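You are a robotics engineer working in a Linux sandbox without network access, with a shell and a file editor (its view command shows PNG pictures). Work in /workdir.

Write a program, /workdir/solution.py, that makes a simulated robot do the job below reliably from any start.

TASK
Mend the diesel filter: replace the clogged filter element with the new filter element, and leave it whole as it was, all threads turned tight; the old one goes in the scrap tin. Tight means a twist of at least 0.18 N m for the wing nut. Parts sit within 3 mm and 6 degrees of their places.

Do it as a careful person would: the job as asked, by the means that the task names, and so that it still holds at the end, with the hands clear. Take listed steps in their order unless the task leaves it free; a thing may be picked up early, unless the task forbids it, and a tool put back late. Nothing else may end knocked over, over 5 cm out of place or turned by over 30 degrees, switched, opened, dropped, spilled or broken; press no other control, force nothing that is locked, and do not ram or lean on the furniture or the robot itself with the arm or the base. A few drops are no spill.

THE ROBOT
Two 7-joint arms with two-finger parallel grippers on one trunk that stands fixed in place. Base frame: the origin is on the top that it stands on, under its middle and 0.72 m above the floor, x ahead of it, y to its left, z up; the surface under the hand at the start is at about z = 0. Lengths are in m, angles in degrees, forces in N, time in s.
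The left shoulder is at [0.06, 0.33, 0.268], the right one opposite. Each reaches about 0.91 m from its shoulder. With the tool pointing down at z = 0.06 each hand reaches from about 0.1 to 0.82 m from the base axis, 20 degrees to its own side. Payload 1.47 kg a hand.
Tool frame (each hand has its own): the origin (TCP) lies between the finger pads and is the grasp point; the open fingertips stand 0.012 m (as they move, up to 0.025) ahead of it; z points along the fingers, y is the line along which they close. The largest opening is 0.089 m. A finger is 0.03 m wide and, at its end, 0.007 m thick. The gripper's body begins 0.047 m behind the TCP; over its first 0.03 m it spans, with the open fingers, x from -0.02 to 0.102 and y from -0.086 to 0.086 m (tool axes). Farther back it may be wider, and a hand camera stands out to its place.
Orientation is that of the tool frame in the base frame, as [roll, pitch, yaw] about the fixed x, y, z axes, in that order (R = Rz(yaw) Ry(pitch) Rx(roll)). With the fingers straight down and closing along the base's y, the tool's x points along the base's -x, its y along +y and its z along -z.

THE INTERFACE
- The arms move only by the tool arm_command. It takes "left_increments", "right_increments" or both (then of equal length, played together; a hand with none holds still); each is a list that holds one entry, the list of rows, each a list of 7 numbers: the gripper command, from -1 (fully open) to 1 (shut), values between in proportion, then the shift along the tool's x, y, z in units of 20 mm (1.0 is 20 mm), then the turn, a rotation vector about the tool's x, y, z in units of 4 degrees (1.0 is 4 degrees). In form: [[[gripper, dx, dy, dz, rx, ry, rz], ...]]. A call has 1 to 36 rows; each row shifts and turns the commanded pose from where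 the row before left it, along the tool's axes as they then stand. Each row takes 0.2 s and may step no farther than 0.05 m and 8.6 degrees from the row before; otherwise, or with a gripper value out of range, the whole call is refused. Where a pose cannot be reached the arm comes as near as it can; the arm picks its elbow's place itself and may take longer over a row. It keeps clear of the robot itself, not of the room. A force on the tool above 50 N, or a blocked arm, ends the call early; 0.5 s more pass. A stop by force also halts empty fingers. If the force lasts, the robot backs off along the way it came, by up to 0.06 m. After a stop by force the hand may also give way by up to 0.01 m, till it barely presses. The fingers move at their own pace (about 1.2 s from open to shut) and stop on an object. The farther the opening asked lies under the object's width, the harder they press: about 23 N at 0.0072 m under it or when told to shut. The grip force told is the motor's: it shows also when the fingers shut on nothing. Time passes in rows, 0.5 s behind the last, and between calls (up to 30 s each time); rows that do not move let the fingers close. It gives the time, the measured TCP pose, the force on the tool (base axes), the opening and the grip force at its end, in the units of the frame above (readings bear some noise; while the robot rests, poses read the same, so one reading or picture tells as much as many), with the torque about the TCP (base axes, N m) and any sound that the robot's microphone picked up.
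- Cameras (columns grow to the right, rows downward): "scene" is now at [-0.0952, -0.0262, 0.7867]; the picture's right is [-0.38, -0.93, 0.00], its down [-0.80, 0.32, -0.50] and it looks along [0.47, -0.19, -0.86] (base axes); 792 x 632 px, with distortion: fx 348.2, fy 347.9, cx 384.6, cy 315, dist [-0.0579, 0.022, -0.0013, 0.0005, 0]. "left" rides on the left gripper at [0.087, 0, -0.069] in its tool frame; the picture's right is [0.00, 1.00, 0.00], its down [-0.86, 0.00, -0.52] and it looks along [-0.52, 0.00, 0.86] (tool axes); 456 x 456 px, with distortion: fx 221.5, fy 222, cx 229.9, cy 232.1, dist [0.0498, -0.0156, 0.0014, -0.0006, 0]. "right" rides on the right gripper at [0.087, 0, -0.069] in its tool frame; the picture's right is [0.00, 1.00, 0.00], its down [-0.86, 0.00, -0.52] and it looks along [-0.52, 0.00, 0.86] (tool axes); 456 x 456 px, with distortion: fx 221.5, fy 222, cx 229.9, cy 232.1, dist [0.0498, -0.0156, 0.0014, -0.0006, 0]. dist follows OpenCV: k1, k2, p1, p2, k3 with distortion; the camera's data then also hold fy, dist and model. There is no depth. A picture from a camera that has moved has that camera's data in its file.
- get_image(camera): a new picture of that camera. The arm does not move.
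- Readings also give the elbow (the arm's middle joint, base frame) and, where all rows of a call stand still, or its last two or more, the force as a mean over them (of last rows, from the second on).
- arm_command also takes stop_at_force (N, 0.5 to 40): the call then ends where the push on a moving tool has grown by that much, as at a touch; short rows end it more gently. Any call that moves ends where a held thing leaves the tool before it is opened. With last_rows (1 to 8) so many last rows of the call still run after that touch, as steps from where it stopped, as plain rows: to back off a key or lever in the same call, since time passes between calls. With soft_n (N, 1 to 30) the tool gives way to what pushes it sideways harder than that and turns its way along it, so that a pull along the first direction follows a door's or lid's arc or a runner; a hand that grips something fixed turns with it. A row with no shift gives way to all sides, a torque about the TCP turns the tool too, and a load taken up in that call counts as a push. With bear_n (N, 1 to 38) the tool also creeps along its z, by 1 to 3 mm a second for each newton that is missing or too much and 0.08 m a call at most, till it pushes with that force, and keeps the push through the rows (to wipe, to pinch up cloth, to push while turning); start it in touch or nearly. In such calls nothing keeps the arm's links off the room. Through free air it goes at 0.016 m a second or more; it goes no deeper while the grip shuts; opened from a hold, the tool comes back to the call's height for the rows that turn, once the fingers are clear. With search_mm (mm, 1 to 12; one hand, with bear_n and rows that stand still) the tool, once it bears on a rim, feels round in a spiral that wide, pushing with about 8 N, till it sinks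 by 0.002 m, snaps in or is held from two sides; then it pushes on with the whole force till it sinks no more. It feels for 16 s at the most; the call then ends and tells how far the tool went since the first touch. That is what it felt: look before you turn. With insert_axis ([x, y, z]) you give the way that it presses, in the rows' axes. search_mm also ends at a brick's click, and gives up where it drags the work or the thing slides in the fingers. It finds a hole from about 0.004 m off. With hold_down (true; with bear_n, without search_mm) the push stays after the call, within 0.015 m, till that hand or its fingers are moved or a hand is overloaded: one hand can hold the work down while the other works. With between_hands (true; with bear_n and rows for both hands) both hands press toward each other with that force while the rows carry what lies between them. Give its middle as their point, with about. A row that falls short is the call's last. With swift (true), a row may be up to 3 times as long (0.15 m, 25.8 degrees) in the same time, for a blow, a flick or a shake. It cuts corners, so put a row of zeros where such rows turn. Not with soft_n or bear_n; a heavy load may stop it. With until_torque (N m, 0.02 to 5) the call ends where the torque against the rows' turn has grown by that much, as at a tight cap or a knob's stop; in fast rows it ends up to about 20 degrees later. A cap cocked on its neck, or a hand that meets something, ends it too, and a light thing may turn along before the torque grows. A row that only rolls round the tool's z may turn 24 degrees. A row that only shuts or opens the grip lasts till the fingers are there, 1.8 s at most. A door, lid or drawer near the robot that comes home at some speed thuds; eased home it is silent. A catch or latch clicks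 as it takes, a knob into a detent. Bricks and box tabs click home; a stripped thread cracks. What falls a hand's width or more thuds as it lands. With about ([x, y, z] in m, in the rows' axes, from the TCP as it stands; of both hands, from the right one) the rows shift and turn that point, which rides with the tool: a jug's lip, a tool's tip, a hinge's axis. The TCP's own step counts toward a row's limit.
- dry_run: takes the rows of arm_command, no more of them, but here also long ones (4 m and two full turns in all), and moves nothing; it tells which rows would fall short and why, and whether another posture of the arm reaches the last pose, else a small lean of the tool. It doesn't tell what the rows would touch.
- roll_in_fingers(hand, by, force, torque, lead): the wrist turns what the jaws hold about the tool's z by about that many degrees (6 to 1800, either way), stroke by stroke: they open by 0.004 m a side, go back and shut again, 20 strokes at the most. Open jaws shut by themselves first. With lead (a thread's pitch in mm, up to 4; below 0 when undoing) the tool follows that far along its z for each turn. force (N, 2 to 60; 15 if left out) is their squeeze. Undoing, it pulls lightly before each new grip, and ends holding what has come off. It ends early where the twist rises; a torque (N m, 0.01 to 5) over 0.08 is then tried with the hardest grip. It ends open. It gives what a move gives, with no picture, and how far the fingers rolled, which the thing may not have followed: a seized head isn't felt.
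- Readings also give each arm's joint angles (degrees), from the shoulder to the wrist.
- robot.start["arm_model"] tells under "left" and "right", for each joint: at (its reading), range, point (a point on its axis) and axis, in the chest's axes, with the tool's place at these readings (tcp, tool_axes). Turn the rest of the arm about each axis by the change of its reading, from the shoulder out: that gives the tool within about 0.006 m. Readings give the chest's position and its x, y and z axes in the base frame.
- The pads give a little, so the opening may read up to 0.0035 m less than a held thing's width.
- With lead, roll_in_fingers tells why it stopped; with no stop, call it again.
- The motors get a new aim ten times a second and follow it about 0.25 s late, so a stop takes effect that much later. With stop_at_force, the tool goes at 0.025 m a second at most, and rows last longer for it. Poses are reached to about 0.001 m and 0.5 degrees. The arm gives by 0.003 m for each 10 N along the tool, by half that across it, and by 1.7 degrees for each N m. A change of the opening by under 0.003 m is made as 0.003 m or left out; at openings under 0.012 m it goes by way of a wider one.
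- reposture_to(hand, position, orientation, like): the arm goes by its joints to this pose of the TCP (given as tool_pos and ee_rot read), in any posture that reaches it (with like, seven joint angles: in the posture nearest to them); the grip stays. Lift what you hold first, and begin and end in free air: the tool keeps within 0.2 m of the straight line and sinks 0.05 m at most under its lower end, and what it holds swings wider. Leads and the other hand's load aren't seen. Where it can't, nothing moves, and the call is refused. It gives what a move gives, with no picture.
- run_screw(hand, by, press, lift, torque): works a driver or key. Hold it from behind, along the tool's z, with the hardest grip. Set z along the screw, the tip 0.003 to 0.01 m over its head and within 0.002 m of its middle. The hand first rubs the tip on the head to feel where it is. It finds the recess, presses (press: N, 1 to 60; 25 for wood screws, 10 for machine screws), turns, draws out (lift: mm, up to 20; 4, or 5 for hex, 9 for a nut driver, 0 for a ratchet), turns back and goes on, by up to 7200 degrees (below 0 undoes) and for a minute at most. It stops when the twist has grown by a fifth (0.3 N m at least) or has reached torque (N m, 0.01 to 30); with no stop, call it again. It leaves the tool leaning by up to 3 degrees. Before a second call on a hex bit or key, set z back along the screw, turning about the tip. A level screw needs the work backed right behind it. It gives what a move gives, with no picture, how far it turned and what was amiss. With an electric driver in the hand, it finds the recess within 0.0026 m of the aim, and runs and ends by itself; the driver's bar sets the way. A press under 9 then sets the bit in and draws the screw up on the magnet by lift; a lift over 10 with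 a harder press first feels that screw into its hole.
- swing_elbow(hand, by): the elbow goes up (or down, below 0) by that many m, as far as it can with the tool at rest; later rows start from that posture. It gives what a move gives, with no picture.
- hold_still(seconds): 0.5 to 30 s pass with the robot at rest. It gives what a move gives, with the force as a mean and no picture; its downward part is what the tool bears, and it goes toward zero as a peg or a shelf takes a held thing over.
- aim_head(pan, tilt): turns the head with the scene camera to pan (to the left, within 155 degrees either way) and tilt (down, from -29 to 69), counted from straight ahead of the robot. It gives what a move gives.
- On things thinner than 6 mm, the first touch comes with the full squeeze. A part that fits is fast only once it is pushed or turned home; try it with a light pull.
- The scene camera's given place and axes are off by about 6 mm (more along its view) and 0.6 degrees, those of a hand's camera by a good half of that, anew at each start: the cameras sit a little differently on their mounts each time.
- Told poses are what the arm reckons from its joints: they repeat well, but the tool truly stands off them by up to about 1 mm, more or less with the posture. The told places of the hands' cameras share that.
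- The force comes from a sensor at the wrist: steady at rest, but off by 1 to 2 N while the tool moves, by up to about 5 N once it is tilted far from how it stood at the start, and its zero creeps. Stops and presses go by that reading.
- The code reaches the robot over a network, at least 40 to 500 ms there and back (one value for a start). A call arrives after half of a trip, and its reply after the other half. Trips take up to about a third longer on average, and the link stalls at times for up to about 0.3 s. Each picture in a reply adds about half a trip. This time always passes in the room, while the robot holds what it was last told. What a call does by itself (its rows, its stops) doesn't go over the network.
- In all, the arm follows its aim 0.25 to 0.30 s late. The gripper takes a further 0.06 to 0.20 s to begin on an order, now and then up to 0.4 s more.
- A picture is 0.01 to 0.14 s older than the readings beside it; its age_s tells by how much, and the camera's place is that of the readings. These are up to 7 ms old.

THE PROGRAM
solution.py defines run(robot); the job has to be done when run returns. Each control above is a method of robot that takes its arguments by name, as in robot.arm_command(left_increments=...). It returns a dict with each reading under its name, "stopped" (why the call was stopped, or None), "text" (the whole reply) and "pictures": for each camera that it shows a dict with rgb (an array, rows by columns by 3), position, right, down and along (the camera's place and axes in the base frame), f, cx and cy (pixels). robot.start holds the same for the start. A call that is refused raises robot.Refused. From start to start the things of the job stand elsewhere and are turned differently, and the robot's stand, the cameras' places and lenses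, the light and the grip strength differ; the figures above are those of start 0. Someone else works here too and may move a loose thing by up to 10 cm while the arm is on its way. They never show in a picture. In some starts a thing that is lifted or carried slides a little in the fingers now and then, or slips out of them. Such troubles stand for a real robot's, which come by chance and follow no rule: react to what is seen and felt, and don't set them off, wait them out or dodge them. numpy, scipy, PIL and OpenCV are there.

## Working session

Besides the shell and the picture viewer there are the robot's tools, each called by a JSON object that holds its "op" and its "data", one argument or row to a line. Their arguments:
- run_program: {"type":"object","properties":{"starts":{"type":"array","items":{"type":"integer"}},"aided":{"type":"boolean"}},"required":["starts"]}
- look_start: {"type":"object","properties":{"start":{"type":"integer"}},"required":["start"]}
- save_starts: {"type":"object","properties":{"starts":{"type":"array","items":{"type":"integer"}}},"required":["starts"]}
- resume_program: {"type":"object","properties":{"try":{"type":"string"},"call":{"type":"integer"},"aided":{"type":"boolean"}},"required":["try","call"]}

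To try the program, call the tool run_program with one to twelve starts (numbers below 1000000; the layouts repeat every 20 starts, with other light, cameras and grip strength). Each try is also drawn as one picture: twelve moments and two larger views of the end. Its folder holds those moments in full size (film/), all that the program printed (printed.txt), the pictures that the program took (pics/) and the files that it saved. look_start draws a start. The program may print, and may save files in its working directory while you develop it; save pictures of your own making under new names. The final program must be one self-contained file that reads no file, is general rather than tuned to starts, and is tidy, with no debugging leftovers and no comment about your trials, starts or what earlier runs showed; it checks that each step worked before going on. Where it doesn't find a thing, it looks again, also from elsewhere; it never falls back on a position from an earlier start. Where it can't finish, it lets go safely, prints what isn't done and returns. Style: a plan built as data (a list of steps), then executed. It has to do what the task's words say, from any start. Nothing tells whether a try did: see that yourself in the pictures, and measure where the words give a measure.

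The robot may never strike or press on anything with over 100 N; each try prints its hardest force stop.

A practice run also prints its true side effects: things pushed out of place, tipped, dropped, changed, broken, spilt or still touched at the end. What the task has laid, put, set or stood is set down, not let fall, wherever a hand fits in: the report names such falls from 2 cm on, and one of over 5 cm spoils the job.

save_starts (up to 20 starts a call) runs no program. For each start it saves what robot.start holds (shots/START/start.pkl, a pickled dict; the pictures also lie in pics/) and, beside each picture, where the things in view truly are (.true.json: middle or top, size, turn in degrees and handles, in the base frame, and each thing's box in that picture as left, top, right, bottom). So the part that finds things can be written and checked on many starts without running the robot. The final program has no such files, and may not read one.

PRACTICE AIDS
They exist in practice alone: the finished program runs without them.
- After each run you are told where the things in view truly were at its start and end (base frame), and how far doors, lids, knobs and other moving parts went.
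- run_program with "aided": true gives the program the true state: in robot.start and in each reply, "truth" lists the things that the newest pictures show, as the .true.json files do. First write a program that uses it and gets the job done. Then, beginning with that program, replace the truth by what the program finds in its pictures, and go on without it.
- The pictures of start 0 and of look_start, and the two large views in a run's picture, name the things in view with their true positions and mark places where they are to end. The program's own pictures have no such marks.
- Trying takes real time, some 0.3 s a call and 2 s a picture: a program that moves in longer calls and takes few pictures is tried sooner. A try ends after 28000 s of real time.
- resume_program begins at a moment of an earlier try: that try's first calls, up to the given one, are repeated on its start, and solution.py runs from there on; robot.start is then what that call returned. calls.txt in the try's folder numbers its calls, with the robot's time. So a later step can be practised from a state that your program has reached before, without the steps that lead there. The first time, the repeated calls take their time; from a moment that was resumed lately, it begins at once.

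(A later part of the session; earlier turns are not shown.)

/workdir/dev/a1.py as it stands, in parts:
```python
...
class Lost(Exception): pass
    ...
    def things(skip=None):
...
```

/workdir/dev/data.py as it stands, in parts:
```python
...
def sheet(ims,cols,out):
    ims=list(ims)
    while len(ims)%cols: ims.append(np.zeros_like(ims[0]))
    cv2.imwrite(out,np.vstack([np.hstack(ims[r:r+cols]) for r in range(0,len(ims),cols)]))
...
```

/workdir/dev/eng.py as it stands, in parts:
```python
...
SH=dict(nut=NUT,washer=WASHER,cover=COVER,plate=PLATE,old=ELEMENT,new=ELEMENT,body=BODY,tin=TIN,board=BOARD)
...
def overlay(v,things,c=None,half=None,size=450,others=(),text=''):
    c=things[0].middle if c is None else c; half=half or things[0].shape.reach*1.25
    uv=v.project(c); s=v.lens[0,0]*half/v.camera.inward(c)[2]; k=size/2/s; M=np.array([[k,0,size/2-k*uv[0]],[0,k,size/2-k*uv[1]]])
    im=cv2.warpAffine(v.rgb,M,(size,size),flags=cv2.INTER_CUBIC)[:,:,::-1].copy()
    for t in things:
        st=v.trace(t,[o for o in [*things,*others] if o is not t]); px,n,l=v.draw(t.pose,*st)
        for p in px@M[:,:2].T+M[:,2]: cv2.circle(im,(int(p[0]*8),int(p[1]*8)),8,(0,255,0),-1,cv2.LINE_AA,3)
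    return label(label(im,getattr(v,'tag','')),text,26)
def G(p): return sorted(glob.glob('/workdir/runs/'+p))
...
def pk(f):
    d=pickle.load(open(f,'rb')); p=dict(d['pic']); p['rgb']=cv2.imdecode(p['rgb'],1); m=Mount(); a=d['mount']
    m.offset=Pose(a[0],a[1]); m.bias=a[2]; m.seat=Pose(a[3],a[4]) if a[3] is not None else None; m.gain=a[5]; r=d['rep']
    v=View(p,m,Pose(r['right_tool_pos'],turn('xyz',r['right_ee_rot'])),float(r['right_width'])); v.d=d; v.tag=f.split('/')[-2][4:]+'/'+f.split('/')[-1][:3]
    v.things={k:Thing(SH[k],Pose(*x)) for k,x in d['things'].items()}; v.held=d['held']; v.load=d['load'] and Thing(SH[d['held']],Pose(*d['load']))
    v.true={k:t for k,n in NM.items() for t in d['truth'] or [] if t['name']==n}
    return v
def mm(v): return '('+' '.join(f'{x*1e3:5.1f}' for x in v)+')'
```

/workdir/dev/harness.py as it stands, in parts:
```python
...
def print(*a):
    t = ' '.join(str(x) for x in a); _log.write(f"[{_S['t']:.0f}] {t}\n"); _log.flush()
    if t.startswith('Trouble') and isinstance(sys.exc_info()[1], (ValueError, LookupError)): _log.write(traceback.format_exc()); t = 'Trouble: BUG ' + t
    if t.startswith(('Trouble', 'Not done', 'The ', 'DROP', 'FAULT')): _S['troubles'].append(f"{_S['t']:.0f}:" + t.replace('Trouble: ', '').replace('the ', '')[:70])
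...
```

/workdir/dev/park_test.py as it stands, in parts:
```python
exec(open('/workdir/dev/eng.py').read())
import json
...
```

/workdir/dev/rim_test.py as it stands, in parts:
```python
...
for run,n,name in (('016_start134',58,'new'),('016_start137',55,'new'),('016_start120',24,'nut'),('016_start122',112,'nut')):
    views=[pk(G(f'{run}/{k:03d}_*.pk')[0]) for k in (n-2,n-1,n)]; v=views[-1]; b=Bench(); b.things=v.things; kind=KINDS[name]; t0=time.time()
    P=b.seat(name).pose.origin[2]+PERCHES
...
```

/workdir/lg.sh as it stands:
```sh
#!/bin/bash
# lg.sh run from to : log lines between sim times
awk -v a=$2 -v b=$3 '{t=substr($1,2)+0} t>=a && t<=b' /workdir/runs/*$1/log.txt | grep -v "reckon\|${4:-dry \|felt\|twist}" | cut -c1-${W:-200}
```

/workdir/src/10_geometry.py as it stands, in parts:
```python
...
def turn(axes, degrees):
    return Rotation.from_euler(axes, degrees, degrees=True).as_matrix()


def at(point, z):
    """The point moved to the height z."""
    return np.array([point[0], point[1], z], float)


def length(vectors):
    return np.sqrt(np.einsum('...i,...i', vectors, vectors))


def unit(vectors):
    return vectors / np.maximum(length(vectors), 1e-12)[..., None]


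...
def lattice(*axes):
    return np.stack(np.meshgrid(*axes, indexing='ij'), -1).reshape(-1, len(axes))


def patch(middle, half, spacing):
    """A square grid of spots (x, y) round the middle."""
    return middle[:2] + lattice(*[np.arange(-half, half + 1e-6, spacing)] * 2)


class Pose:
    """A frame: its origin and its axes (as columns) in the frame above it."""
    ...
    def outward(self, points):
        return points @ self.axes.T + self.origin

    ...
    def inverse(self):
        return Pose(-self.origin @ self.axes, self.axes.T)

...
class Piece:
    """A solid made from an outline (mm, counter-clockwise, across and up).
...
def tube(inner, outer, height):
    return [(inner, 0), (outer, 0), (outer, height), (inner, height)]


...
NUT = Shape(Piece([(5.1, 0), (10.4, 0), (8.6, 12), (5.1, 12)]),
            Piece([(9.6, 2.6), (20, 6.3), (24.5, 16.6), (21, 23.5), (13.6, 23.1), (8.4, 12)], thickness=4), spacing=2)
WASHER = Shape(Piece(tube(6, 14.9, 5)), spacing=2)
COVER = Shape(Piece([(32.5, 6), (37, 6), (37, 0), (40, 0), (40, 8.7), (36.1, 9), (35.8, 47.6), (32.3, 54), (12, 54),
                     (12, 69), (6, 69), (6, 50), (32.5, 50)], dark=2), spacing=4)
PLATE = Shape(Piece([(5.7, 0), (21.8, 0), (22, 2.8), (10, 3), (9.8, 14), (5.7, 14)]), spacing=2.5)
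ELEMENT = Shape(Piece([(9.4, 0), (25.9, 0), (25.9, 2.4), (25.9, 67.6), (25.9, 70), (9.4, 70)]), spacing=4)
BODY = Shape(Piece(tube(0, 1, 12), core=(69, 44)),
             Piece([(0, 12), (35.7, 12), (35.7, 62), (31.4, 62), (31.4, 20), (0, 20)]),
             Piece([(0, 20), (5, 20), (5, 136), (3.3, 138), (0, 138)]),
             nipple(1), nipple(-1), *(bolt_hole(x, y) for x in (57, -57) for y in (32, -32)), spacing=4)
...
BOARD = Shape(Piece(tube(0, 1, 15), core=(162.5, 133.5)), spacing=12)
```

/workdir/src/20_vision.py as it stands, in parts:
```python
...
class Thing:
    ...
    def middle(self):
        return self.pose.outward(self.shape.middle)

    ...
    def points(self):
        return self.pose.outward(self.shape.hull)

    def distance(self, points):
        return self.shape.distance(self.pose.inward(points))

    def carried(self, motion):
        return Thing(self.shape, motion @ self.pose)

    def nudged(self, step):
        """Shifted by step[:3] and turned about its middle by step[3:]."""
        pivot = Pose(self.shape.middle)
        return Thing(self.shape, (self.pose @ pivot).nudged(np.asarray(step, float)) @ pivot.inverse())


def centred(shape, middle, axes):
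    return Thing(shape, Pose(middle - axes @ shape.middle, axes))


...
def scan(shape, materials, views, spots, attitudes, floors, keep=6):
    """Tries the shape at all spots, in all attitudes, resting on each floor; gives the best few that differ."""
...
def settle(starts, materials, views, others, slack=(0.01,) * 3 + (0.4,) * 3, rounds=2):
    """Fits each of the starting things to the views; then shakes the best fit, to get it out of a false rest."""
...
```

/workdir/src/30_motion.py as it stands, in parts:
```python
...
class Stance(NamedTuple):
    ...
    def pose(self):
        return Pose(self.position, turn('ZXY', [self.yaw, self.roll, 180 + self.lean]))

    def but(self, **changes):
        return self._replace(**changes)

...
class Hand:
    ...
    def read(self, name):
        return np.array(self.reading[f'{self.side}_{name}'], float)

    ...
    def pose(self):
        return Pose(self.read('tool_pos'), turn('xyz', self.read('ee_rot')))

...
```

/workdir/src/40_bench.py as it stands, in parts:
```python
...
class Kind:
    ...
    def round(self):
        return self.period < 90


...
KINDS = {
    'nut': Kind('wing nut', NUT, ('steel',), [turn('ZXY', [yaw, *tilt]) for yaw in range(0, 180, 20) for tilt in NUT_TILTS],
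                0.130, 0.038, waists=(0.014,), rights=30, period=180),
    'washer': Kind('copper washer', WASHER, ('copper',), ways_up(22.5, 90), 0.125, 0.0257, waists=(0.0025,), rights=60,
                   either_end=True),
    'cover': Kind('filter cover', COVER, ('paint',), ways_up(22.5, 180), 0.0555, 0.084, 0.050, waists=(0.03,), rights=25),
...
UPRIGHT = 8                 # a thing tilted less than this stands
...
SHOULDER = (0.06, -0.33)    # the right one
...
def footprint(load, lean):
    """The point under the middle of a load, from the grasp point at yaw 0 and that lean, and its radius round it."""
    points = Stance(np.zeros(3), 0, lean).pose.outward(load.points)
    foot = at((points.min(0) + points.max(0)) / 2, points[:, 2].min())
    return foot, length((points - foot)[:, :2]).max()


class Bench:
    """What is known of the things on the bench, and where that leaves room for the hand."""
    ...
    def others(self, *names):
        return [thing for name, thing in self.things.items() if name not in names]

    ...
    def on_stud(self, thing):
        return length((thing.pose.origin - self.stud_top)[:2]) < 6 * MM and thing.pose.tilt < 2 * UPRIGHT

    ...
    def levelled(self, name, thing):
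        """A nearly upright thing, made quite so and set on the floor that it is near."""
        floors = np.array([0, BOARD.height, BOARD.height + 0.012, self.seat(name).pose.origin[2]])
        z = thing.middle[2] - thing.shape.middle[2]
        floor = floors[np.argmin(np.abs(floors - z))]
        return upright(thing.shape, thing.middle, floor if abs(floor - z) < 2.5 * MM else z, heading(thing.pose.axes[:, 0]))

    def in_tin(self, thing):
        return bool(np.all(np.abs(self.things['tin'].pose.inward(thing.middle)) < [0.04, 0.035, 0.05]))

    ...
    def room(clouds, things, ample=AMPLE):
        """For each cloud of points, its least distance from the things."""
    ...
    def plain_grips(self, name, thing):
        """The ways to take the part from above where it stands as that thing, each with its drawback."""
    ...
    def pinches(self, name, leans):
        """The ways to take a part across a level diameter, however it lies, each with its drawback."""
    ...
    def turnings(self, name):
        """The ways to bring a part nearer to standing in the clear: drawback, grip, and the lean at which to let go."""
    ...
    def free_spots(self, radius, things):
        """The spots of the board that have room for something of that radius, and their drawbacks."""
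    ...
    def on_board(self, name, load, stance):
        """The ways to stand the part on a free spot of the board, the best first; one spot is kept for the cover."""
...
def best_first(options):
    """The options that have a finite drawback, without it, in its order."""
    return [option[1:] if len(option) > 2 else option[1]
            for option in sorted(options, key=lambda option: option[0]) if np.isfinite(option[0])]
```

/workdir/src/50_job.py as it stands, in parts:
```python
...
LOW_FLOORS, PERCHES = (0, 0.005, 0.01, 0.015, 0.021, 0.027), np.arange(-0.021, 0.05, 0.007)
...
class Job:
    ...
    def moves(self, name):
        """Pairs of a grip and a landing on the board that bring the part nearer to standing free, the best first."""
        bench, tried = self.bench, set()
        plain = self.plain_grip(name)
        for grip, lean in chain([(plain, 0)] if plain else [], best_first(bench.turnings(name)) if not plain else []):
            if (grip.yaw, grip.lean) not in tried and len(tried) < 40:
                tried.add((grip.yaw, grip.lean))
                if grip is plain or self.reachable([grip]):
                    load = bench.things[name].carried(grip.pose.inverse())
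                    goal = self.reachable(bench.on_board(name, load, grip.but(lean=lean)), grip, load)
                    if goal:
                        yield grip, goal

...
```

```bash
cd /workdir && export W=175; ./lg.sh 017_start137 269 420 "felt\|twist\|dry" | head -14; echo; ./lg.sh 017_start124 630 662 "felt\|twist"| head -8; echo; ./lg.sh 017_start149 270 352 "felt\|twist" | head -12; echo; ./lg.sh 017_start145 370 470 "felt\|twist" | head -24; echo;  ./lg.sh 017_start124 120 190 "felt\|twist"| head -20
```

```text
[269] DROP nut 2 6
[271]   #145 heard: thud [0.2691, 0.1534, 0.2056] [-0.5, 0.3, 0.8] w 0.034
[275] Trouble: the wing nut has slipped out of the hand
[284]   REPOSTURE [ 20.8   1.8  33.2  95.1  -0.9  83.3 -35.9]
[286]   regrouped; truth {'nut': ([0.233, 0.12, 0.023], 120)}
[298]   inspect p24 False (269.6 153.3 206.3) nut e=0.32 c=0.20 x=306 at (309.7 174.2 23.2) tilt 47 | true d=(76.7 54.2 0.2) tilt 120
[322]   places nut ['(349.3 141.2)', '(518.0 -48.0)', '(386.0 126.0)', '(234.0 124.0)', '(2.0 20.0)'] [0.233, 0.12, 0.023]
[333]   inspect p30 False (349.3 141.2 153.0) nut e=0.32 c=-0.30 x=772 at (328.1 140.4 124.9) tilt 78 | true d=(95.1 20.4 101.9) tilt 120
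[375]   inspect p33 False (518.0 -48.0 18.6) nut e=0.31 c=-0.78 x=731 at (496.9 -49.4 14.3) tilt 15 | true d=(263.9 -169.4 -8.7) tilt 120
[392]   inspect p36 False (386.0 126.0 18.6) nut e=0.67 c=0.00 x=88 at (380.0 94.1 14.1) tilt 66 | true d=(147.0 -25.9 -8.9) tilt 120
[418]   inspect p39 True (234.0 124.0 18.6) nut e=0.63 c=-0.60 x=744 at (232.3 120.5 23.6) tilt 119 | true d=(-0.7 0.5 0.6) tilt 120
[418] Trouble: there is no way to get at the wing nut

[630] DROP plate 1 8
[636] Trouble: the pressure plate has slipped out of the hand
[647]   REPOSTURE [ 19.   14.1  44.8  83.7 -10.   86.2 -26.3]
[648]   regrouped; truth {'plate': ([0.283, 0.232, 0.028], 17)}
[648]   dry right hand would fall short: row 9, 10 (row 9: the arm would meet the other arm; short by 0.011 m and 0.0 degrees; no clear posture reaches 
[661]   inspect p60 True (307.6 217.7 196.9) plate e=0.81 c=0.79 x=1022 at (283.4 232.5 29.2) tilt 17 | true d=(0.4 0.5 1.2) tilt 17
[661] Trouble: there is no way to get at the pressure plate

[270] DROP cover 4 8
[276] Trouble: the filter cover has slipped out of the hand
[287]   REPOSTURE [-93.9  14.9 145.8 109.5  -8.4  83.  -36.1]
[292]   regrouped; truth {'cover': ([0.311, -0.071, 0.049], 141)}
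[306]   inspect p24 False (376.8 -119.4 252.1) cover e=0.22 c=0.27 x=2027 at (332.0 -84.3 62.5) tilt 120 | true d=(21.0 -13.3 13.5) tilt 141
[336]   places cover ['(310.0 -62.0)', '(349.4 41.4)', '(210.0 -162.0)', '(794.0 -336.0)', '(370.0 -254.0)'] [0.311, -0.071, 0.049]
[351]   inspect p31 True (310.0 -62.0 39.1) cover e=0.56 c=0.76 x=2979 at (310.8 -70.7 49.2) tilt 141 | true d=(-0.2 0.3 0.2) tilt 141
[351] Trouble: there is no way to get at the filter cover

[375]   inspect p36 True (165.2 -48.4 32.5) tin e=0.72 c=0.16 x=3071 at (164.5 -47.1 25.4) tilt 7 | true d=(-0.5 0.9 0.4) tilt 9
[375]  grasp old (349.2 91.7 110.0) y0 l0 w68
[384]   sighted p37 True body e=0.76 c=-0.12 x=1435 at (349.1 91.3 83.9) tilt 0 | true d=(-0.9 0.3 -0.1) tilt 0
[384]   sighted p37 True old e=0.66 c=0.54 x=439 at (349.3 91.3 69.9) tilt 0 | true d=(-0.7 0.3 -0.1) tilt 0
[392]   grasped old (349.1 91.3 110.0) y0 l0 w0 w 0.052
[399] DROP old 19 23
[408] Trouble: the clogged filter element has slipped out of the hand
[419]   regrouped; truth {'old': ([0.151, -0.05, 0.03], 90)}
[429]   inspect p40 True (164.5 -47.1 25.4) tin e=0.71 c=0.05 x=3043 at (152.9 -43.5 17.7) tilt 1 | true d=(-0.1 0.5 -0.3) tilt 0
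[444]   inspect p43 True (174.2 -41.4 243.0) old e=0.60 c=0.69 x=1244 at (150.4 -50.0 29.7) tilt 91 | true d=(-0.6 -0.0 -0.3) tilt 90
[444]  grasp old (172.1 -46.6 43.3) y-171 l0 w68
[463]   sighted p44 True old e=0.65 c=0.83 x=698 at (150.0 -50.3 29.6) tilt 89 | true d=(-1.0 -0.3 -0.4) tilt 90
[468]   #277 stopped in row 12 (right hand): TOUCH [0.1725, -0.0457, 0.0464] [0.5, 0.6, 0.9] w 0.068
[468] Trouble: the fingers did not get round the clogged filter element

[120] DROP new 8 13
[123]   #73 heard: thud [0.4596, 0.142, 0.2543] [0.0, -0.2, 1.6] w 0.0803
[127] Trouble: the new filter element has slipped out of the hand
[135]   dry right hand would fall short: row 1, 2 (row 1: joint 3 at its end (1 is at the shoulder); short by 0.018 m and 22.0 degrees; another posture 
[135]   REPOSTURE [-120.8  -44.4  131.2   44.4   57.7  110.2   72.7]
[140]   regrouped; truth {'new': ([0.557, 0.098, 0.026], 90)}
[152]   inspect p20 False (459.4 142.4 254.6) new e=0.34 c=-0.88 x=1140 at (437.8 164.0 31.9) tilt 72 | true d=(-119.2 66.0 5.9) tilt 90
[152]   dry right hand would fall short: row 3, 4, 5, 6, 7 (row 3: the arm is stretched; short by 0.032 m and 29.0 degrees; no clear posture reaches the
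[175]   places new ['(560.0 98.0)', '(350.6 191.2)'] [0.557, 0.098, 0.026]
[175]   dry right hand would fall short: row 9, 10 (row 9: the arm is stretched; short by 0.033 m and 0.0 degrees; no clear posture reaches the last pos
[175]   dry right hand would fall short: row 9, 10 (row 9: the arm is stretched; short by 0.052 m and 0.0 degrees; no clear posture reaches the last pos
[183]   #111 right hand out of reach, approached as far as the arm can: row 1 (row 1: the arm is stretched; short by 0.004 m and 0.0 degrees) [0.6308, 0.0703, 0.2127] [-0.3, 0
[183] Trouble: the right arm did not get there: out of reach
[186]   #113 right hand out of reach, approached as far as the arm can: row 1 (row 1: the arm is stretched; short by 0.024 m and 0.0 degrees) [0.6304, 0.0701, 0.2162] [-0.3, 0
[190]   REPOSTURE [ 22.5  13.8  40.7  83.2  -9.   86.4 -26.8]
```

```bash
cd /workdir && python3 -c "import mujoco" 2>&1 | tail -1; python3 -c "import pybullet" 2>&1 | tail -1; cat > dev/cases.py <<'E'
exec(open('/workdir/dev/eng.py').read())
CASES=[('017_start148',28,'nut',(440,40)),('017_start120',27,'nut',(446,24)),('017_start122',30,'nut',(492,68)),('017_start137',39,'nut',(234,124)),('017_start124',60,'plate',(290,228)),('017_start149',31,'cover',(310,-62)),('017_start145',43,'old',(155,-47))]
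out=[];ims=[]
for run,n,name,p in CASES:
    views=[pk(G(f'{run}/{k:03d}_*.pk')[0]) for k in (n-2,n-1,n)]; v=views[-1]; b=Bench(); b.things=v.things; b.board=Thing(BOARD,Pose(*v.d['board'])); kind=KINDS[name]
    s=settle(scan(kind.shape,kind.materials,views,patch(np.array(p)/1e3,.02,.0025),kind.attitudes,LOW_FLOORS),kind.materials,views,b.others(name))
    b.things[name]=s.thing; out.append((run,name,{k:(t.pose.origin,t.pose.axes) for k,t in b.things.items()},v.d['board']))
    print(run,name,mm(s.thing.middle),round(s.thing.pose.tilt),'low',mm([s.thing.points[:,2].min()]),'pinches',len(b.pinches(name,range(-40,81,10))),'turnings',len(b.turnings(name)))
    ims.append(overlay(views[1],[s.thing],half=.075,size=330))
pickle.dump(out,open('/workdir/dev/cases.pkl','wb')); sheet(ims,4,'/workdir/pics/cases.png')
E
python3 dev/cases.py
```

```text
ModuleNotFoundError: No module named 'pybullet'
017_start148 nut (439.5  41.3  27.7) 2 low ( 15.6) pinches 0 turnings 0
017_start120 nut (450.9  27.9  12.6) 87 low (  1.6) pinches 0 turnings 0
017_start122 nut (489.7  66.0  13.6) 75 low (  0.6) pinches 0 turnings 0
017_start137 nut (232.3 120.5  23.6) 119 low ( 15.5) pinches 0 turnings 0
017_start124 plate (283.4 232.5  29.2) 17 low ( 16.2) pinches 0 turnings 0
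017_start149 cover (310.8 -70.7  49.2) 141 low ( 13.7) pinches 39 turnings 39
017_start145 old (150.3 -50.0  30.0) 91 low (  3.4) pinches 327 turnings 327
```

View /workdir/pics/cases.png

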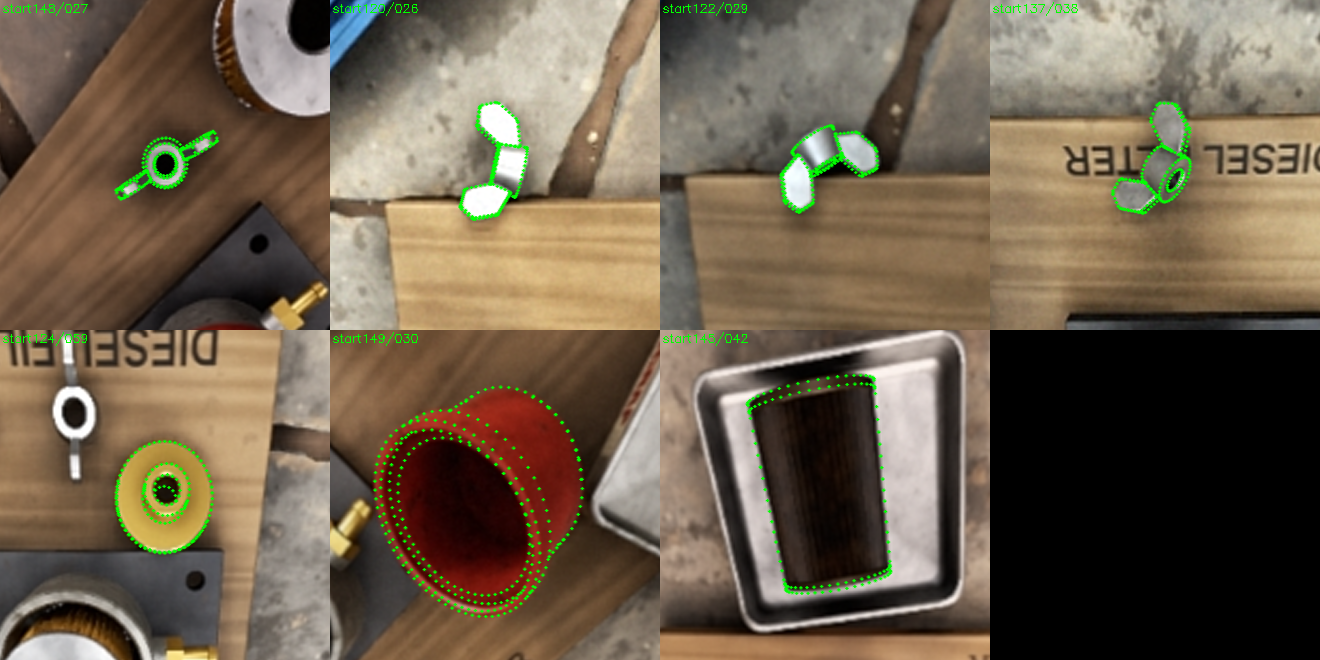

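```bash
cd /workdir && python3 -c "import mujoco; print(mujoco.__version__)"; python3 - <<'E'
exec(open('/workdir/dev/eng.py').read())
run,name,T,B=pickle.load(open('/workdir/dev/cases.pkl','rb'))[5]
b=Bench(); b.things={k:Thing(SH[k],Pose(*x)) for k,x in T.items()}; b.board=Thing(BOARD,Pose(*B))
print({k:mm(t.middle) for k,t in b.things.items()})
for g,lean in best_first(b.turnings(name))[:39:5]:
    load=b.things[name].carried(g.pose.inverse()); r=footprint(load,lean)[1]
    print(mm(g.position),round(g.yaw),g.lean,lean,round(load.carried(g.but(lean=lean).pose).pose.tilt),round(r,3),len(b.free_spots(r,b.others(name))[0]),len(list(b.on_board(name,load,g.but(lean=lean)))))
E
grep -c "dry" runs/017_start149/log.txt; grep -h "dry" runs/017_start149/log.txt | head -3 | cut -c1-160
```

```text
3.10.0
{'body': '(349.4  41.4  84.0)', 'old': '(349.4  41.4  70.0)', 'plate': '(349.4  41.4 112.0)', 'tin': '(274.4 -151.8  32.6)', 'new': '(429.3 -78.0  50.0)', 'nut': '(446.1  56.9  26.7)', 'washer': '(256.3  40.5  17.4)', 'cover': '(310.8 -70.7  49.2)'}
(310.7 -71.0  61.1) -102 20.0 -25 96 0.052 0 0
(310.1 -73.6  59.6) -102 40.0 -5 96 0.052 0 0
(308.9 -79.1  56.5) -102 30.0 -15 96 0.052 0 0
(309.4 -77.2  60.1) -102 10.0 -35 96 0.052 0 0
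(312.1 -64.5  60.9) -102 40.0 -5 96 0.052 0 0
(311.8 -65.9  61.4) -102 50.0 5 96 0.052 0 0
(310.6 -71.4  54.7) -102 60.0 15 96 0.052 0 0
(310.2 -73.6  63.3) -102 70.0 25 96 0.052 0 0
0
```

```bash
cd /workdir && for f in runs/01[4567]*/log.txt; do awk -v f=$f '/DROP/{d=1} /slipped out|left the tool; the/{ if(!d) {print f; print "   " substr(p3,1,130); print "   " substr(p2,1,130); print "   " substr(p1,1,130); w=1} d=0 } w&&/regrouped/{print "   " substr($0,1,120); w=0} !/felt|twist/{p3=p2;p2=p1;p1=$0}' $f; done | cut -c1-140
```

```text
runs/014_start118/log.txt
   [576]   sighted p50 True plate e=0.76 c=0.56 x=503 at (451.8 123.5 22.0) tilt 0 | true d=(-0.2 0.5 -0.0) tilt 0
   [580]   sighted p51 True plate e=0.77 c=0.41 x=450 at (451.8 123.4 22.0) tilt 0 | true d=(-0.2 0.4 0.0) tilt 0
   [583]   grasped plate (451.8 123.5 44.0) y21 l0 w0 w 0.0199
runs/015_start113/log.txt
   [254]   sighted p22 True washer e=0.75 c=0.49 x=253 at (350.5 90.9 142.5) tilt 0 | true d=(0.5 -0.1 -0.5) tilt 0
   [260]   grasped washer (350.5 91.0 165.7) y0 l0 w0 w 0.0299
   [262]   #143 stopped in row 6 (right hand): the held thing left the tool [0.3501, 0.0914, 0.1932] [0.0, -0.1, -0.1] w 0.0
runs/016_start122/log.txt
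   [376]   sighted p34 True new e=0.69 c=0.15 x=767 at (515.0 -125.5 35.1) tilt 0 | true d=(1.0 0.5 0.1) tilt 0
   [379]   grasped new (514.9 -125.7 75.0) y0 l0 w0 w 0.0516
   [382]   #226 heard: thud | stopped in row 7 (right hand): the held thing left the tool [0.5143, -0.1256, 0.2433] [0.0, 0.1, 0.2] w
   [397]   regrouped; truth {'new': ([0.512, -0.126, 0.035], 0)}
runs/016_start123/log.txt
   [100]   grasped new (533.6 -26.2 33.4) y-194 l50 w0 w 0.0519
   [102]  set_down new (449.7 133.4 83.6) y-225 l-40 w68
   [104]   #73 heard: thud | stopped in row 8 (right hand): the held thing left the tool [0.5331, -0.0255, 0.2466] [-0.8, 0.4, 0.9] w
   [116]   regrouped; truth {'new': ([0.57, -0.027, 0.026], 90)}
runs/017_start150/log.txt
   [248]   sighted p19 True body e=0.75 c=-0.27 x=886 at (350.5 92.4 84.0) tilt 0 | true d=(0.5 1.4 0.0) tilt 0
   [248]   sighted p19 True washer e=0.78 c=0.04 x=262 at (350.4 92.1 142.5) tilt 0 | true d=(0.4 1.1 -0.5) tilt 0
   [254]   grasped washer (350.5 92.3 165.7) y-0 l0 w0 w 0.0299
   [273]   regrouped; truth {'washer': ([0.35, 0.091, 0.143], 0)}
```

```bash
cd /workdir && python3 - <<'E'
import pickle,glob,numpy as np
from scipy.spatial.transform import Rotation as R
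for run in sorted(glob.glob('runs/01[4567]_*')):
    prev=None; o=[]
    for f in sorted(glob.glob(run+'/*clear_new.pk')):
        r=pickle.load(open(f,'rb'))['rep']; z=R.from_euler('xyz',r['right_ee_rot'],degrees=True).as_matrix()[:,2]
        if z[2]>-.95: o.append(f"{np.round(r['right_tool_pos'],2)} {np.round(z,1)} {np.array(r['right_joint angles']).astype(int)}")
    if o: print(run[5:],o[0],'|',o[1].split('] ')[-1] if len(o)>1 else '')
E
grep -h "set_down new" runs/01[4567]*/log.txt | grep -v " l0 " | cut -c1-80; grep -h -A8 "set_down new.* l-" runs/01[4567]*/log.txt | grep "REPOS\|out of reach" | cut -c1-150
```

```text
014_start101 [ 0.48 -0.03  0.09] [ 0.8  0.  -0.6] [-65 -48 110 146  -5 -17  67] | [-73 -56 119 144  -2 -24  71]
015_start103 [ 0.53 -0.02  0.09] [ 0.7 -0.2 -0.6] [  8  27  39 122 -95  55 130] | [  10   35   35  121 -103   56  136]
015_start104 [0.53 0.03 0.09] [ 0.8 -0.1 -0.6] [ 27  27  21 117 -94  45 128] | [  29   34   19  115 -101   46  135]
015_start106 [ 0.53 -0.08  0.09] [ 0.8  0.1 -0.6] [  -1   17   33  133 -124   29  136] | [   0   27   32  131 -133   37  142]
016_start121 [ 0.48 -0.03  0.09] [ 0.8  0.1 -0.6] [-67 -46 113 146   4 -18  57] | [-74 -54 123 144   6 -24  62]
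016_start123 [ 0.53 -0.03  0.09] [ 0.7 -0.2 -0.6] [-67 -62 113 128  39   8  44] | [-73 -66 120 125  42   3  46]
016_start124 [0.53 0.03 0.09] [ 0.8 -0.1 -0.6] [-68 -62 115 123  39   6  40] | [-74 -66 123 120  41   0  42]
016_start126 [ 0.53 -0.08  0.09] [ 0.8  0.1 -0.6] [-92 -34 133 144  25 -27  23] | [-102  -43  143  142   22  -36   28]
016_start134 [ 0.52 -0.02  0.09] [ 0.8  0.1 -0.6] [-68 -60 117 122 112   3 -38] | [-73 -66 122 115 137   3 -60]
016_start136 [ 0.47 -0.12  0.09] [ 0.6  0.  -0.8] [-70 -28 104 155  -9 -16  50] | [-86 -38 121 153  -9 -26  57]
016_start137 [ 0.52 -0.06  0.09] [ 0.8 -0.1 -0.6] [-74 -47 123 137  52 -11  19] | [-88 -50 138 135  46 -22  24]
017_start124 [0.53 0.03 0.09] [ 0.8 -0.1 -0.6] [-70 -58 116 124  22   3  53] | [-75 -64 123 122  24   0  56]
017_start134 [ 0.52 -0.02  0.09] [ 0.8  0.1 -0.6] [-68 -61 116 122 112   4 -38] | [-74 -66 122 115 137   3 -60]
017_start137 [ 0.52 -0.06  0.09] [ 0.6 -0.  -0.8] [-75 -41 120 135  53   0   9] | [-89 -43 137 132  55  -9   9]
017_start146 [ 0.53 -0.08  0.09] [ 0.8  0.1 -0.6] [ -22   23   55  135 -123   37  130] | [ -18   34   50  134 -133   45  134]
[115]  set_down new (310.9 9.9 82.6) y-180 l-45 w68
[124]  set_down new (372.4 9.6 83.7) y-180 l-40 w68
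[105]  set_down new (436.9 69.8 79.7) y-225 l-40 w68
[121]  set_down new (383.0 -39.4 80.2) y-180 l-40 w68
[109]  set_down new (385.8 5.5 83.9) y0 l-40 w68
[102]  set_down new (449.7 133.4 83.6) y-225 l-40 w68
[160]  set_down new (450.2 133.4 83.4) y-225 l-40 w68
[122]  set_down new (446.5 100.6 80.1) y-225 l-40 w68
[174]  set_down new (444.7 103.4 60.0) y-225 l-5 w69
[115]  set_down new (450.5 83.9 82.1) y-225 l-45 w68
[122]  set_down new (448.6 85.0 79.1) y-225 l-45 w68
[198]  set_down new (448.1 88.8 57.3) y-225 l-40 w68
[110]  set_down new (398.1 84.3 78.6) y-225 l-50 w68
[114]  set_down new (449.0 138.1 78.7) y-225 l-45 w68
[186]  set_down new (449.1 138.6 78.4) y-225 l-45 w68
[117]  set_down new (446.5 161.8 80.2) y-225 l-40 w68
[245]  set_down new (452.4 103.5 60.2) y-225 l-45 w67
[116]  set_down new (448.7 85.4 78.9) y-225 l-45 w68
[111]  set_down new (448.7 137.9 78.2) y-225 l-50 w68
[108]  set_down new (451.3 85.0 82.2) y-225 l-45 w68
[134]   REPOSTURE [-18.2 -10.3  69.8 100.2   9.8  83.6 -39.9]
[145]   REPOSTURE [-13.3   7.4  71.6  93.7  -7.   84.  -31.1]
[125]   REPOSTURE [ 12.7  19.8  55.8  80.6 -16.3  88.4 -22.5]
[142]   REPOSTURE [ 19.9  -6.1  28.3 102.8   2.7  82.5 -42.3]
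[114]   REPOSTURE [-11.2   6.2  68.7  93.9  -5.7  83.6 -32.1]
[175]   REPOSTURE [23.5 29.9 17.6 66.3 31.1 89.7 82.9]
[142]   #80 right hand out of reach, approached as far as the arm can: row 7 (row 7: joint 3 at its end (1 is at the shoulder); short by 0.005 m and 8
[142] Trouble: the right arm did not get there: out of reach
[149]   REPOSTURE [-94.3 -11.8 146.3  84.5   6.6  85.4 -37.8]
[137]   REPOSTURE [-55.1  17.5 116.4 103.6 -15.6  84.6 -26.1]
[138]   #81 right hand out of reach, approached as far as the arm can: row 2 (row 2: joint 3, 6 at its end (1 is at the shoulder); short by 0.018 m an
[138]   REPOSTURE [-134.3  -57.6  171.3   19.4  174.5  -93.7 -126.4]
[219]   REPOSTURE [-41.7  26.4 109.5 101.5 -25.   87.8 -19.3]
[129]   REPOSTURE [-42.6  34.9 120.2 108.1 -29.9  90.7  -8.2]
[133]   REPOSTURE [-47.6 -11.8  93.   95.2  11.8  84.3 -45.7]
[202]   REPOSTURE [ 9.5 34.9 39.6 66.9 23.5 86.2 87.3]
[135]   REPOSTURE [-120.8  -44.4  131.2   44.4   57.7  110.2   72.7]
[261]   REPOSTURE [14.7 28.1 23.4 71.5 33.4 90.5 79.3]
[120]   #75 right hand out of reach, approached as far as the arm can: row 6 (row 6: joint 3, 5 at its end (1 is at the shoulder); short by 0.004 m an
[120] Trouble: the right arm did not get there: out of reach
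[124]   #77 right hand out of reach, approached as far as the arm can: row 1 (row 1: joint 3, 5, 6 at its end (1 is at the shoulder); short by 0.022 m
[124]   REPOSTURE [-135.5  -60.9  173.7   18.1  175.3  -94.2 -123.9]
[128]   #81 right hand out of reach, approached as far as the arm can: row 1 (row 1: joint 3, 5 at its end (1 is at the shoulder); short by 0.021 m an
[128]   REPOSTURE [-117.2  -41.   124.2   64.8   78.1  112.3   68.7]
[129]   REPOSTURE [-23.1 -14.8  64.1 102.7  13.   83.8 -51.1]
```

```bash
cd /workdir && cat > dev/drops.py <<'E'
# My own rough physics model (from my measured shapes) to get plausible rest poses of dropped parts.
exec(open('/workdir/dev/eng.py').read())
import mujoco
def verts(piece,lo=None,hi=None):
    o=piece.outline
    if piece.thickness: return [np.array([(m*x,s*piece.thickness/2,z) for x,z in o for s in(1,-1)]) for m in (1,-1)]
    o=o[(o[:,1]>=(lo if lo is not None else -1))&(o[:,1]<=(hi if hi is not None else 1))]; a=np.arange(24)*np.pi/12+.01
    return [piece.place.outward(np.vstack([np.c_[r*np.cos(a)+np.sign(np.cos(a))*piece.core[0],r*np.sin(a)+np.sign(np.sin(a))*piece.core[1],np.full(24,z)] for r,z in o]))]
def ringboxes(r0,r1,z0,z1,n=16):
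    return [np.array([(r*np.cos(a),r*np.sin(a),z) for r in(r0,r1) for a in (k*2*np.pi/n,(k+1)*2*np.pi/n) for z in(z0,z1)]) for k in range(n)]
def box(x0,x1,y0,y1,z0,z1): return lattice([x0,x1],[y0,y1],[z0,z1])
P=dict(nut=verts(NUT.pieces[0])+verts(NUT.pieces[1]),washer=verts(WASHER.pieces[0]),plate=verts(PLATE.pieces[0],hi=.0029)+verts(Piece(tube(0,10,14))),
 cover=verts(COVER.pieces[0],hi=.0088)+verts(Piece([(36,6),(35.8,47.6),(32.3,54)]))+verts(Piece(tube(0,12,69))),old=verts(ELEMENT.pieces[0]),new=verts(ELEMENT.pieces[0]),
 body=verts(BODY.pieces[0])+ringboxes(.0314,.0357,.012,.062)+sum((verts(p) for p in BODY.pieces[2:5]),[]),board=verts(BOARD.pieces[0]),
 tin=[box(-.053,.053,-.048,.048,0,.003),box(.051,.055,-.05,.05,0,.035),box(-.055,-.051,-.05,.05,0,.035),box(-.055,.055,.046,.05,0,.035),box(-.055,.055,-.05,-.046,0,.035)])
MESH=''.join(f'<mesh name="{k}{i}" vertex="{" ".join("%.5f"%x for x in v.ravel())}"/>' for k,L in P.items() for i,v in enumerate(L))
def quat(R): q=Rotation.from_matrix(R).as_quat(); return ' '.join(map(str,[q[3],*q[:3]]))
def drop(b,name,pose,vel,rng):
    xml=''
    for k,t in [('board',b.board),*b.things.items(),(name,Thing(SH[name],pose))][::-1]:
        if k==name and t.pose is not pose: continue
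        xml+=f'<body pos="{" ".join(map(str,t.pose.origin))}" quat="{quat(t.pose.axes)}">'+('<freejoint/>' if k==name else '')+''.join(f'<geom type="mesh" mesh="{k}{i}"/>' for i in range(len(P[k])))+'</body>'
    m=mujoco.MjModel.from_xml_string(f'<mujoco><option timestep="0.001" cone="elliptic"/><default><geom condim="6" friction="0.6 0.003 0.0003" solref="0.004 {rng.uniform(.35,1)}"/></default><asset>{MESH}</asset><worldbody><geom type="plane" size="2 2 .1"/>{xml}</worldbody></mujoco>')
    d=mujoco.MjData(m); d.qvel[:3]=vel; d.qvel[3:]=rng.normal(0,2,3); mujoco.mj_step(m,d,3000); q=d.qpos
    return Thing(SH[name],Pose(q[:3],Rotation.from_quat([*q[4:7],q[3]]).as_matrix())),float(np.abs(d.qvel[:3]).max())
# real bench states with a part in the hand
states=[]
for f in G('01[567]_*/*.pk'):
    d=pickle.load(open(f,'rb'))
    step=f.split('/')[-1][4:-3]
    if d['board'] and step.split('_')[0] in('clear','fit','scrap') and {'tin','new','nut','washer','cover','plate','old'}<=set(d['things']): states.append((step,d['things'],d['board']))
rng=np.random.default_rng(0); out=[]; by={}
for s in states: by.setdefault(s[0],[]).append(s)
print({k:len(v) for k,v in by.items()})
for i in range(440):
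    step=sorted(by)[i%len(by)]; _,T,B=by[step][rng.integers(len(by[step]))]; name=step.split('_')[1]
    b=Bench(); b.things={k:Thing(SH[k],Pose(*x)) for k,x in T.items()}; b.board=Thing(BOARD,Pose(*B)); t=b.things.pop(name)
    a=at(t.middle,0); e=at(b.stud_top,0) if step.startswith('fit') else at(b.things['tin'].middle,0) if name=='old' else at(b.stud_top,0)+turn('z',rng.choice([0,180,-70])+rng.uniform(-30,30))[:,0]*.1
    if i//len(by)%4==3 and not b.on_stud(t):   # slid by someone
        for _ in range(50):
            n=t.nudged([*(turn('z',rng.uniform(0,360))[:2,0]*rng.uniform(.03,.1)),0,0,0,0])
            if b.room(n.points[None],b.others())[0]>.002 and abs(b.board.distance(at(n.middle,.007)))>0 and (b.board.distance(at(n.middle,.014))<0)==(t.points[:,2].min()>.01) and b.room(n.points[None]+[0,0,.002],[b.board])[0]>0: break
        else: continue
        how='slid'
    else:
        u=rng.choice([0,rng.random(),rng.random()]); n,v=drop(b,name,Pose(a+(e-a)*u+[*rng.normal(0,.002,2),.17+rng.uniform(0,.03)],t.pose.axes),unit(e-a)*.125*(u>0),rng); how='drop'
        if v>.01 or n.middle[2]>.18: continue
    b.things[name]=n; out.append((f'{how}{i}',name,{k:(t.pose.origin,t.pose.axes) for k,t in b.things.items()},B))
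pickle.dump(out,open('/workdir/dev/drops.pkl','wb')); print(len(out))
import collections
for n in ('nut','washer','plate','cover','new','old'):
    print(n,sorted(collections.Counter(int(round(Pose(*o[2][n]).tilt/10)*10) for o in out if o[1]==n and o[0][0]=='d').items()))
E
time python3 dev/drops.py 2>&1 | tail -12
```

```text
{'clear_new': 38, 'clear_nut': 164, 'clear_washer': 57, 'clear_cover': 57, 'clear_plate': 53, 'scrap_old': 51, 'fit_new': 76, 'fit_plate': 73, 'fit_cover': 79, 'fit_washer': 66, 'fit_nut': 58}
401
nut [(0, 13), (80, 2), (90, 3), (100, 30), (120, 9), (140, 1), (150, 1), (160, 1), (180, 2)]
washer [(0, 27), (30, 2), (40, 3), (50, 3), (60, 3), (90, 11), (150, 1), (180, 22)]
plate [(0, 35), (10, 1), (20, 5), (30, 3), (40, 1), (90, 1), (100, 1), (130, 2), (140, 3), (160, 1), (180, 12)]
cover [(0, 34), (10, 2), (20, 2), (30, 2), (80, 1), (100, 7), (150, 1)]
new [(0, 2), (90, 48), (170, 1), (180, 1)]
old [(0, 8), (20, 1), (40, 1), (50, 2), (60, 2), (80, 1), (90, 14), (100, 2), (110, 1), (150, 1)]
real	1m6.462s
user	0m51.040s
sys	0m3.322s
```

```bash
cd /workdir && cp -r src dev/src_017 && cat > dev/plan_test.py <<'E'
exec(open('/workdir/dev/eng.py').read())
import collections
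from multiprocessing import Pool
C=pickle.load(open('/workdir/dev/cases.pkl','rb'))+pickle.load(open('/workdir/dev/drops.pkl','rb'))
def bench(c):
    b=Bench(); b.things={k:Thing(SH[k],Pose(*x)) for k,x in c[2].items()}; b.board=Thing(BOARD,Pose(*c[3])); t=b.things[c[1]]
    if KINDS[c[1]].either_end and t.pose.tilt>90: t=centred(t.shape,t.middle,t.pose.axes@turn('x',180))
    b.things[c[1]]=b.levelled(c[1],t) if t.pose.tilt<UPRIGHT else t
    return b
def one(c):
    b=bench(c); name=c[1]; t=b.things[name]; t0=time.time(); F=at(b.stud_top,0)
    if length(t.middle[:2]-SHOULDER)>.72 or t.middle[0]<.08: r='far'
    elif (t.pose.tilt<UPRIGHT or b.on_stud(t)) and best_first(b.plain_grips(name,t)): r='plain'
    else:
        T=best_first(b.turnings(name)); r='noland' if T else 'nogrip'; seen=set()
        for g,lean in T:
            if (g.yaw,g.lean) in seen or len(seen)>12: continue
            seen.add((g.yaw,g.lean)); load=t.carried(g.pose.inverse())
            if next(b.on_board(name,load,g.but(lean=lean)),None): r='turn'; break
    return r,name,c[0],mm(t.middle-F),round(t.pose.tilt),'tin' if b.in_tin(t) else '',round(time.time()-t0,1)
if __name__=='__main__':
    sel=[c for c in C if len(sys.argv)<2 or c[0] in sys.argv[1:] or c[1] in sys.argv[1:]]
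    with Pool(2) as p: R=p.map(one,sel,4)
    pickle.dump(R,open('/workdir/dev/plan_res.pkl','wb'))
    for n in SH:
        if any(r[1]==n for r in R): print(n,dict(collections.Counter(r[0] for r in R if r[1]==n)),'t max',max(r[-1] for r in R if r[1]==n))
    if os.environ.get('V'):
        for r in sorted(R):
            if r[0][:2]=='no': print(*r[:-1])
E
time python3 dev/plan_test.py
```

```text
nut {'nogrip': 30, 'turn': 35, 'plain': 17, 'far': 2} t max 0.9
washer {'plain': 40, 'nogrip': 21, 'turn': 10, 'far': 7} t max 1.7
cover {'noland': 1, 'plain': 40, 'turn': 14, 'far': 8} t max 0.5
plate {'nogrip': 9, 'plain': 49, 'turn': 23} t max 2.1
old {'turn': 22, 'far': 5, 'plain': 9, 'nogrip': 1} t max 1.1
new {'far': 8, 'turn': 46, 'nogrip': 4, 'plain': 7} t max 1.4
real	1m22.777s
user	2m37.657s
sys	0m3.168s
```

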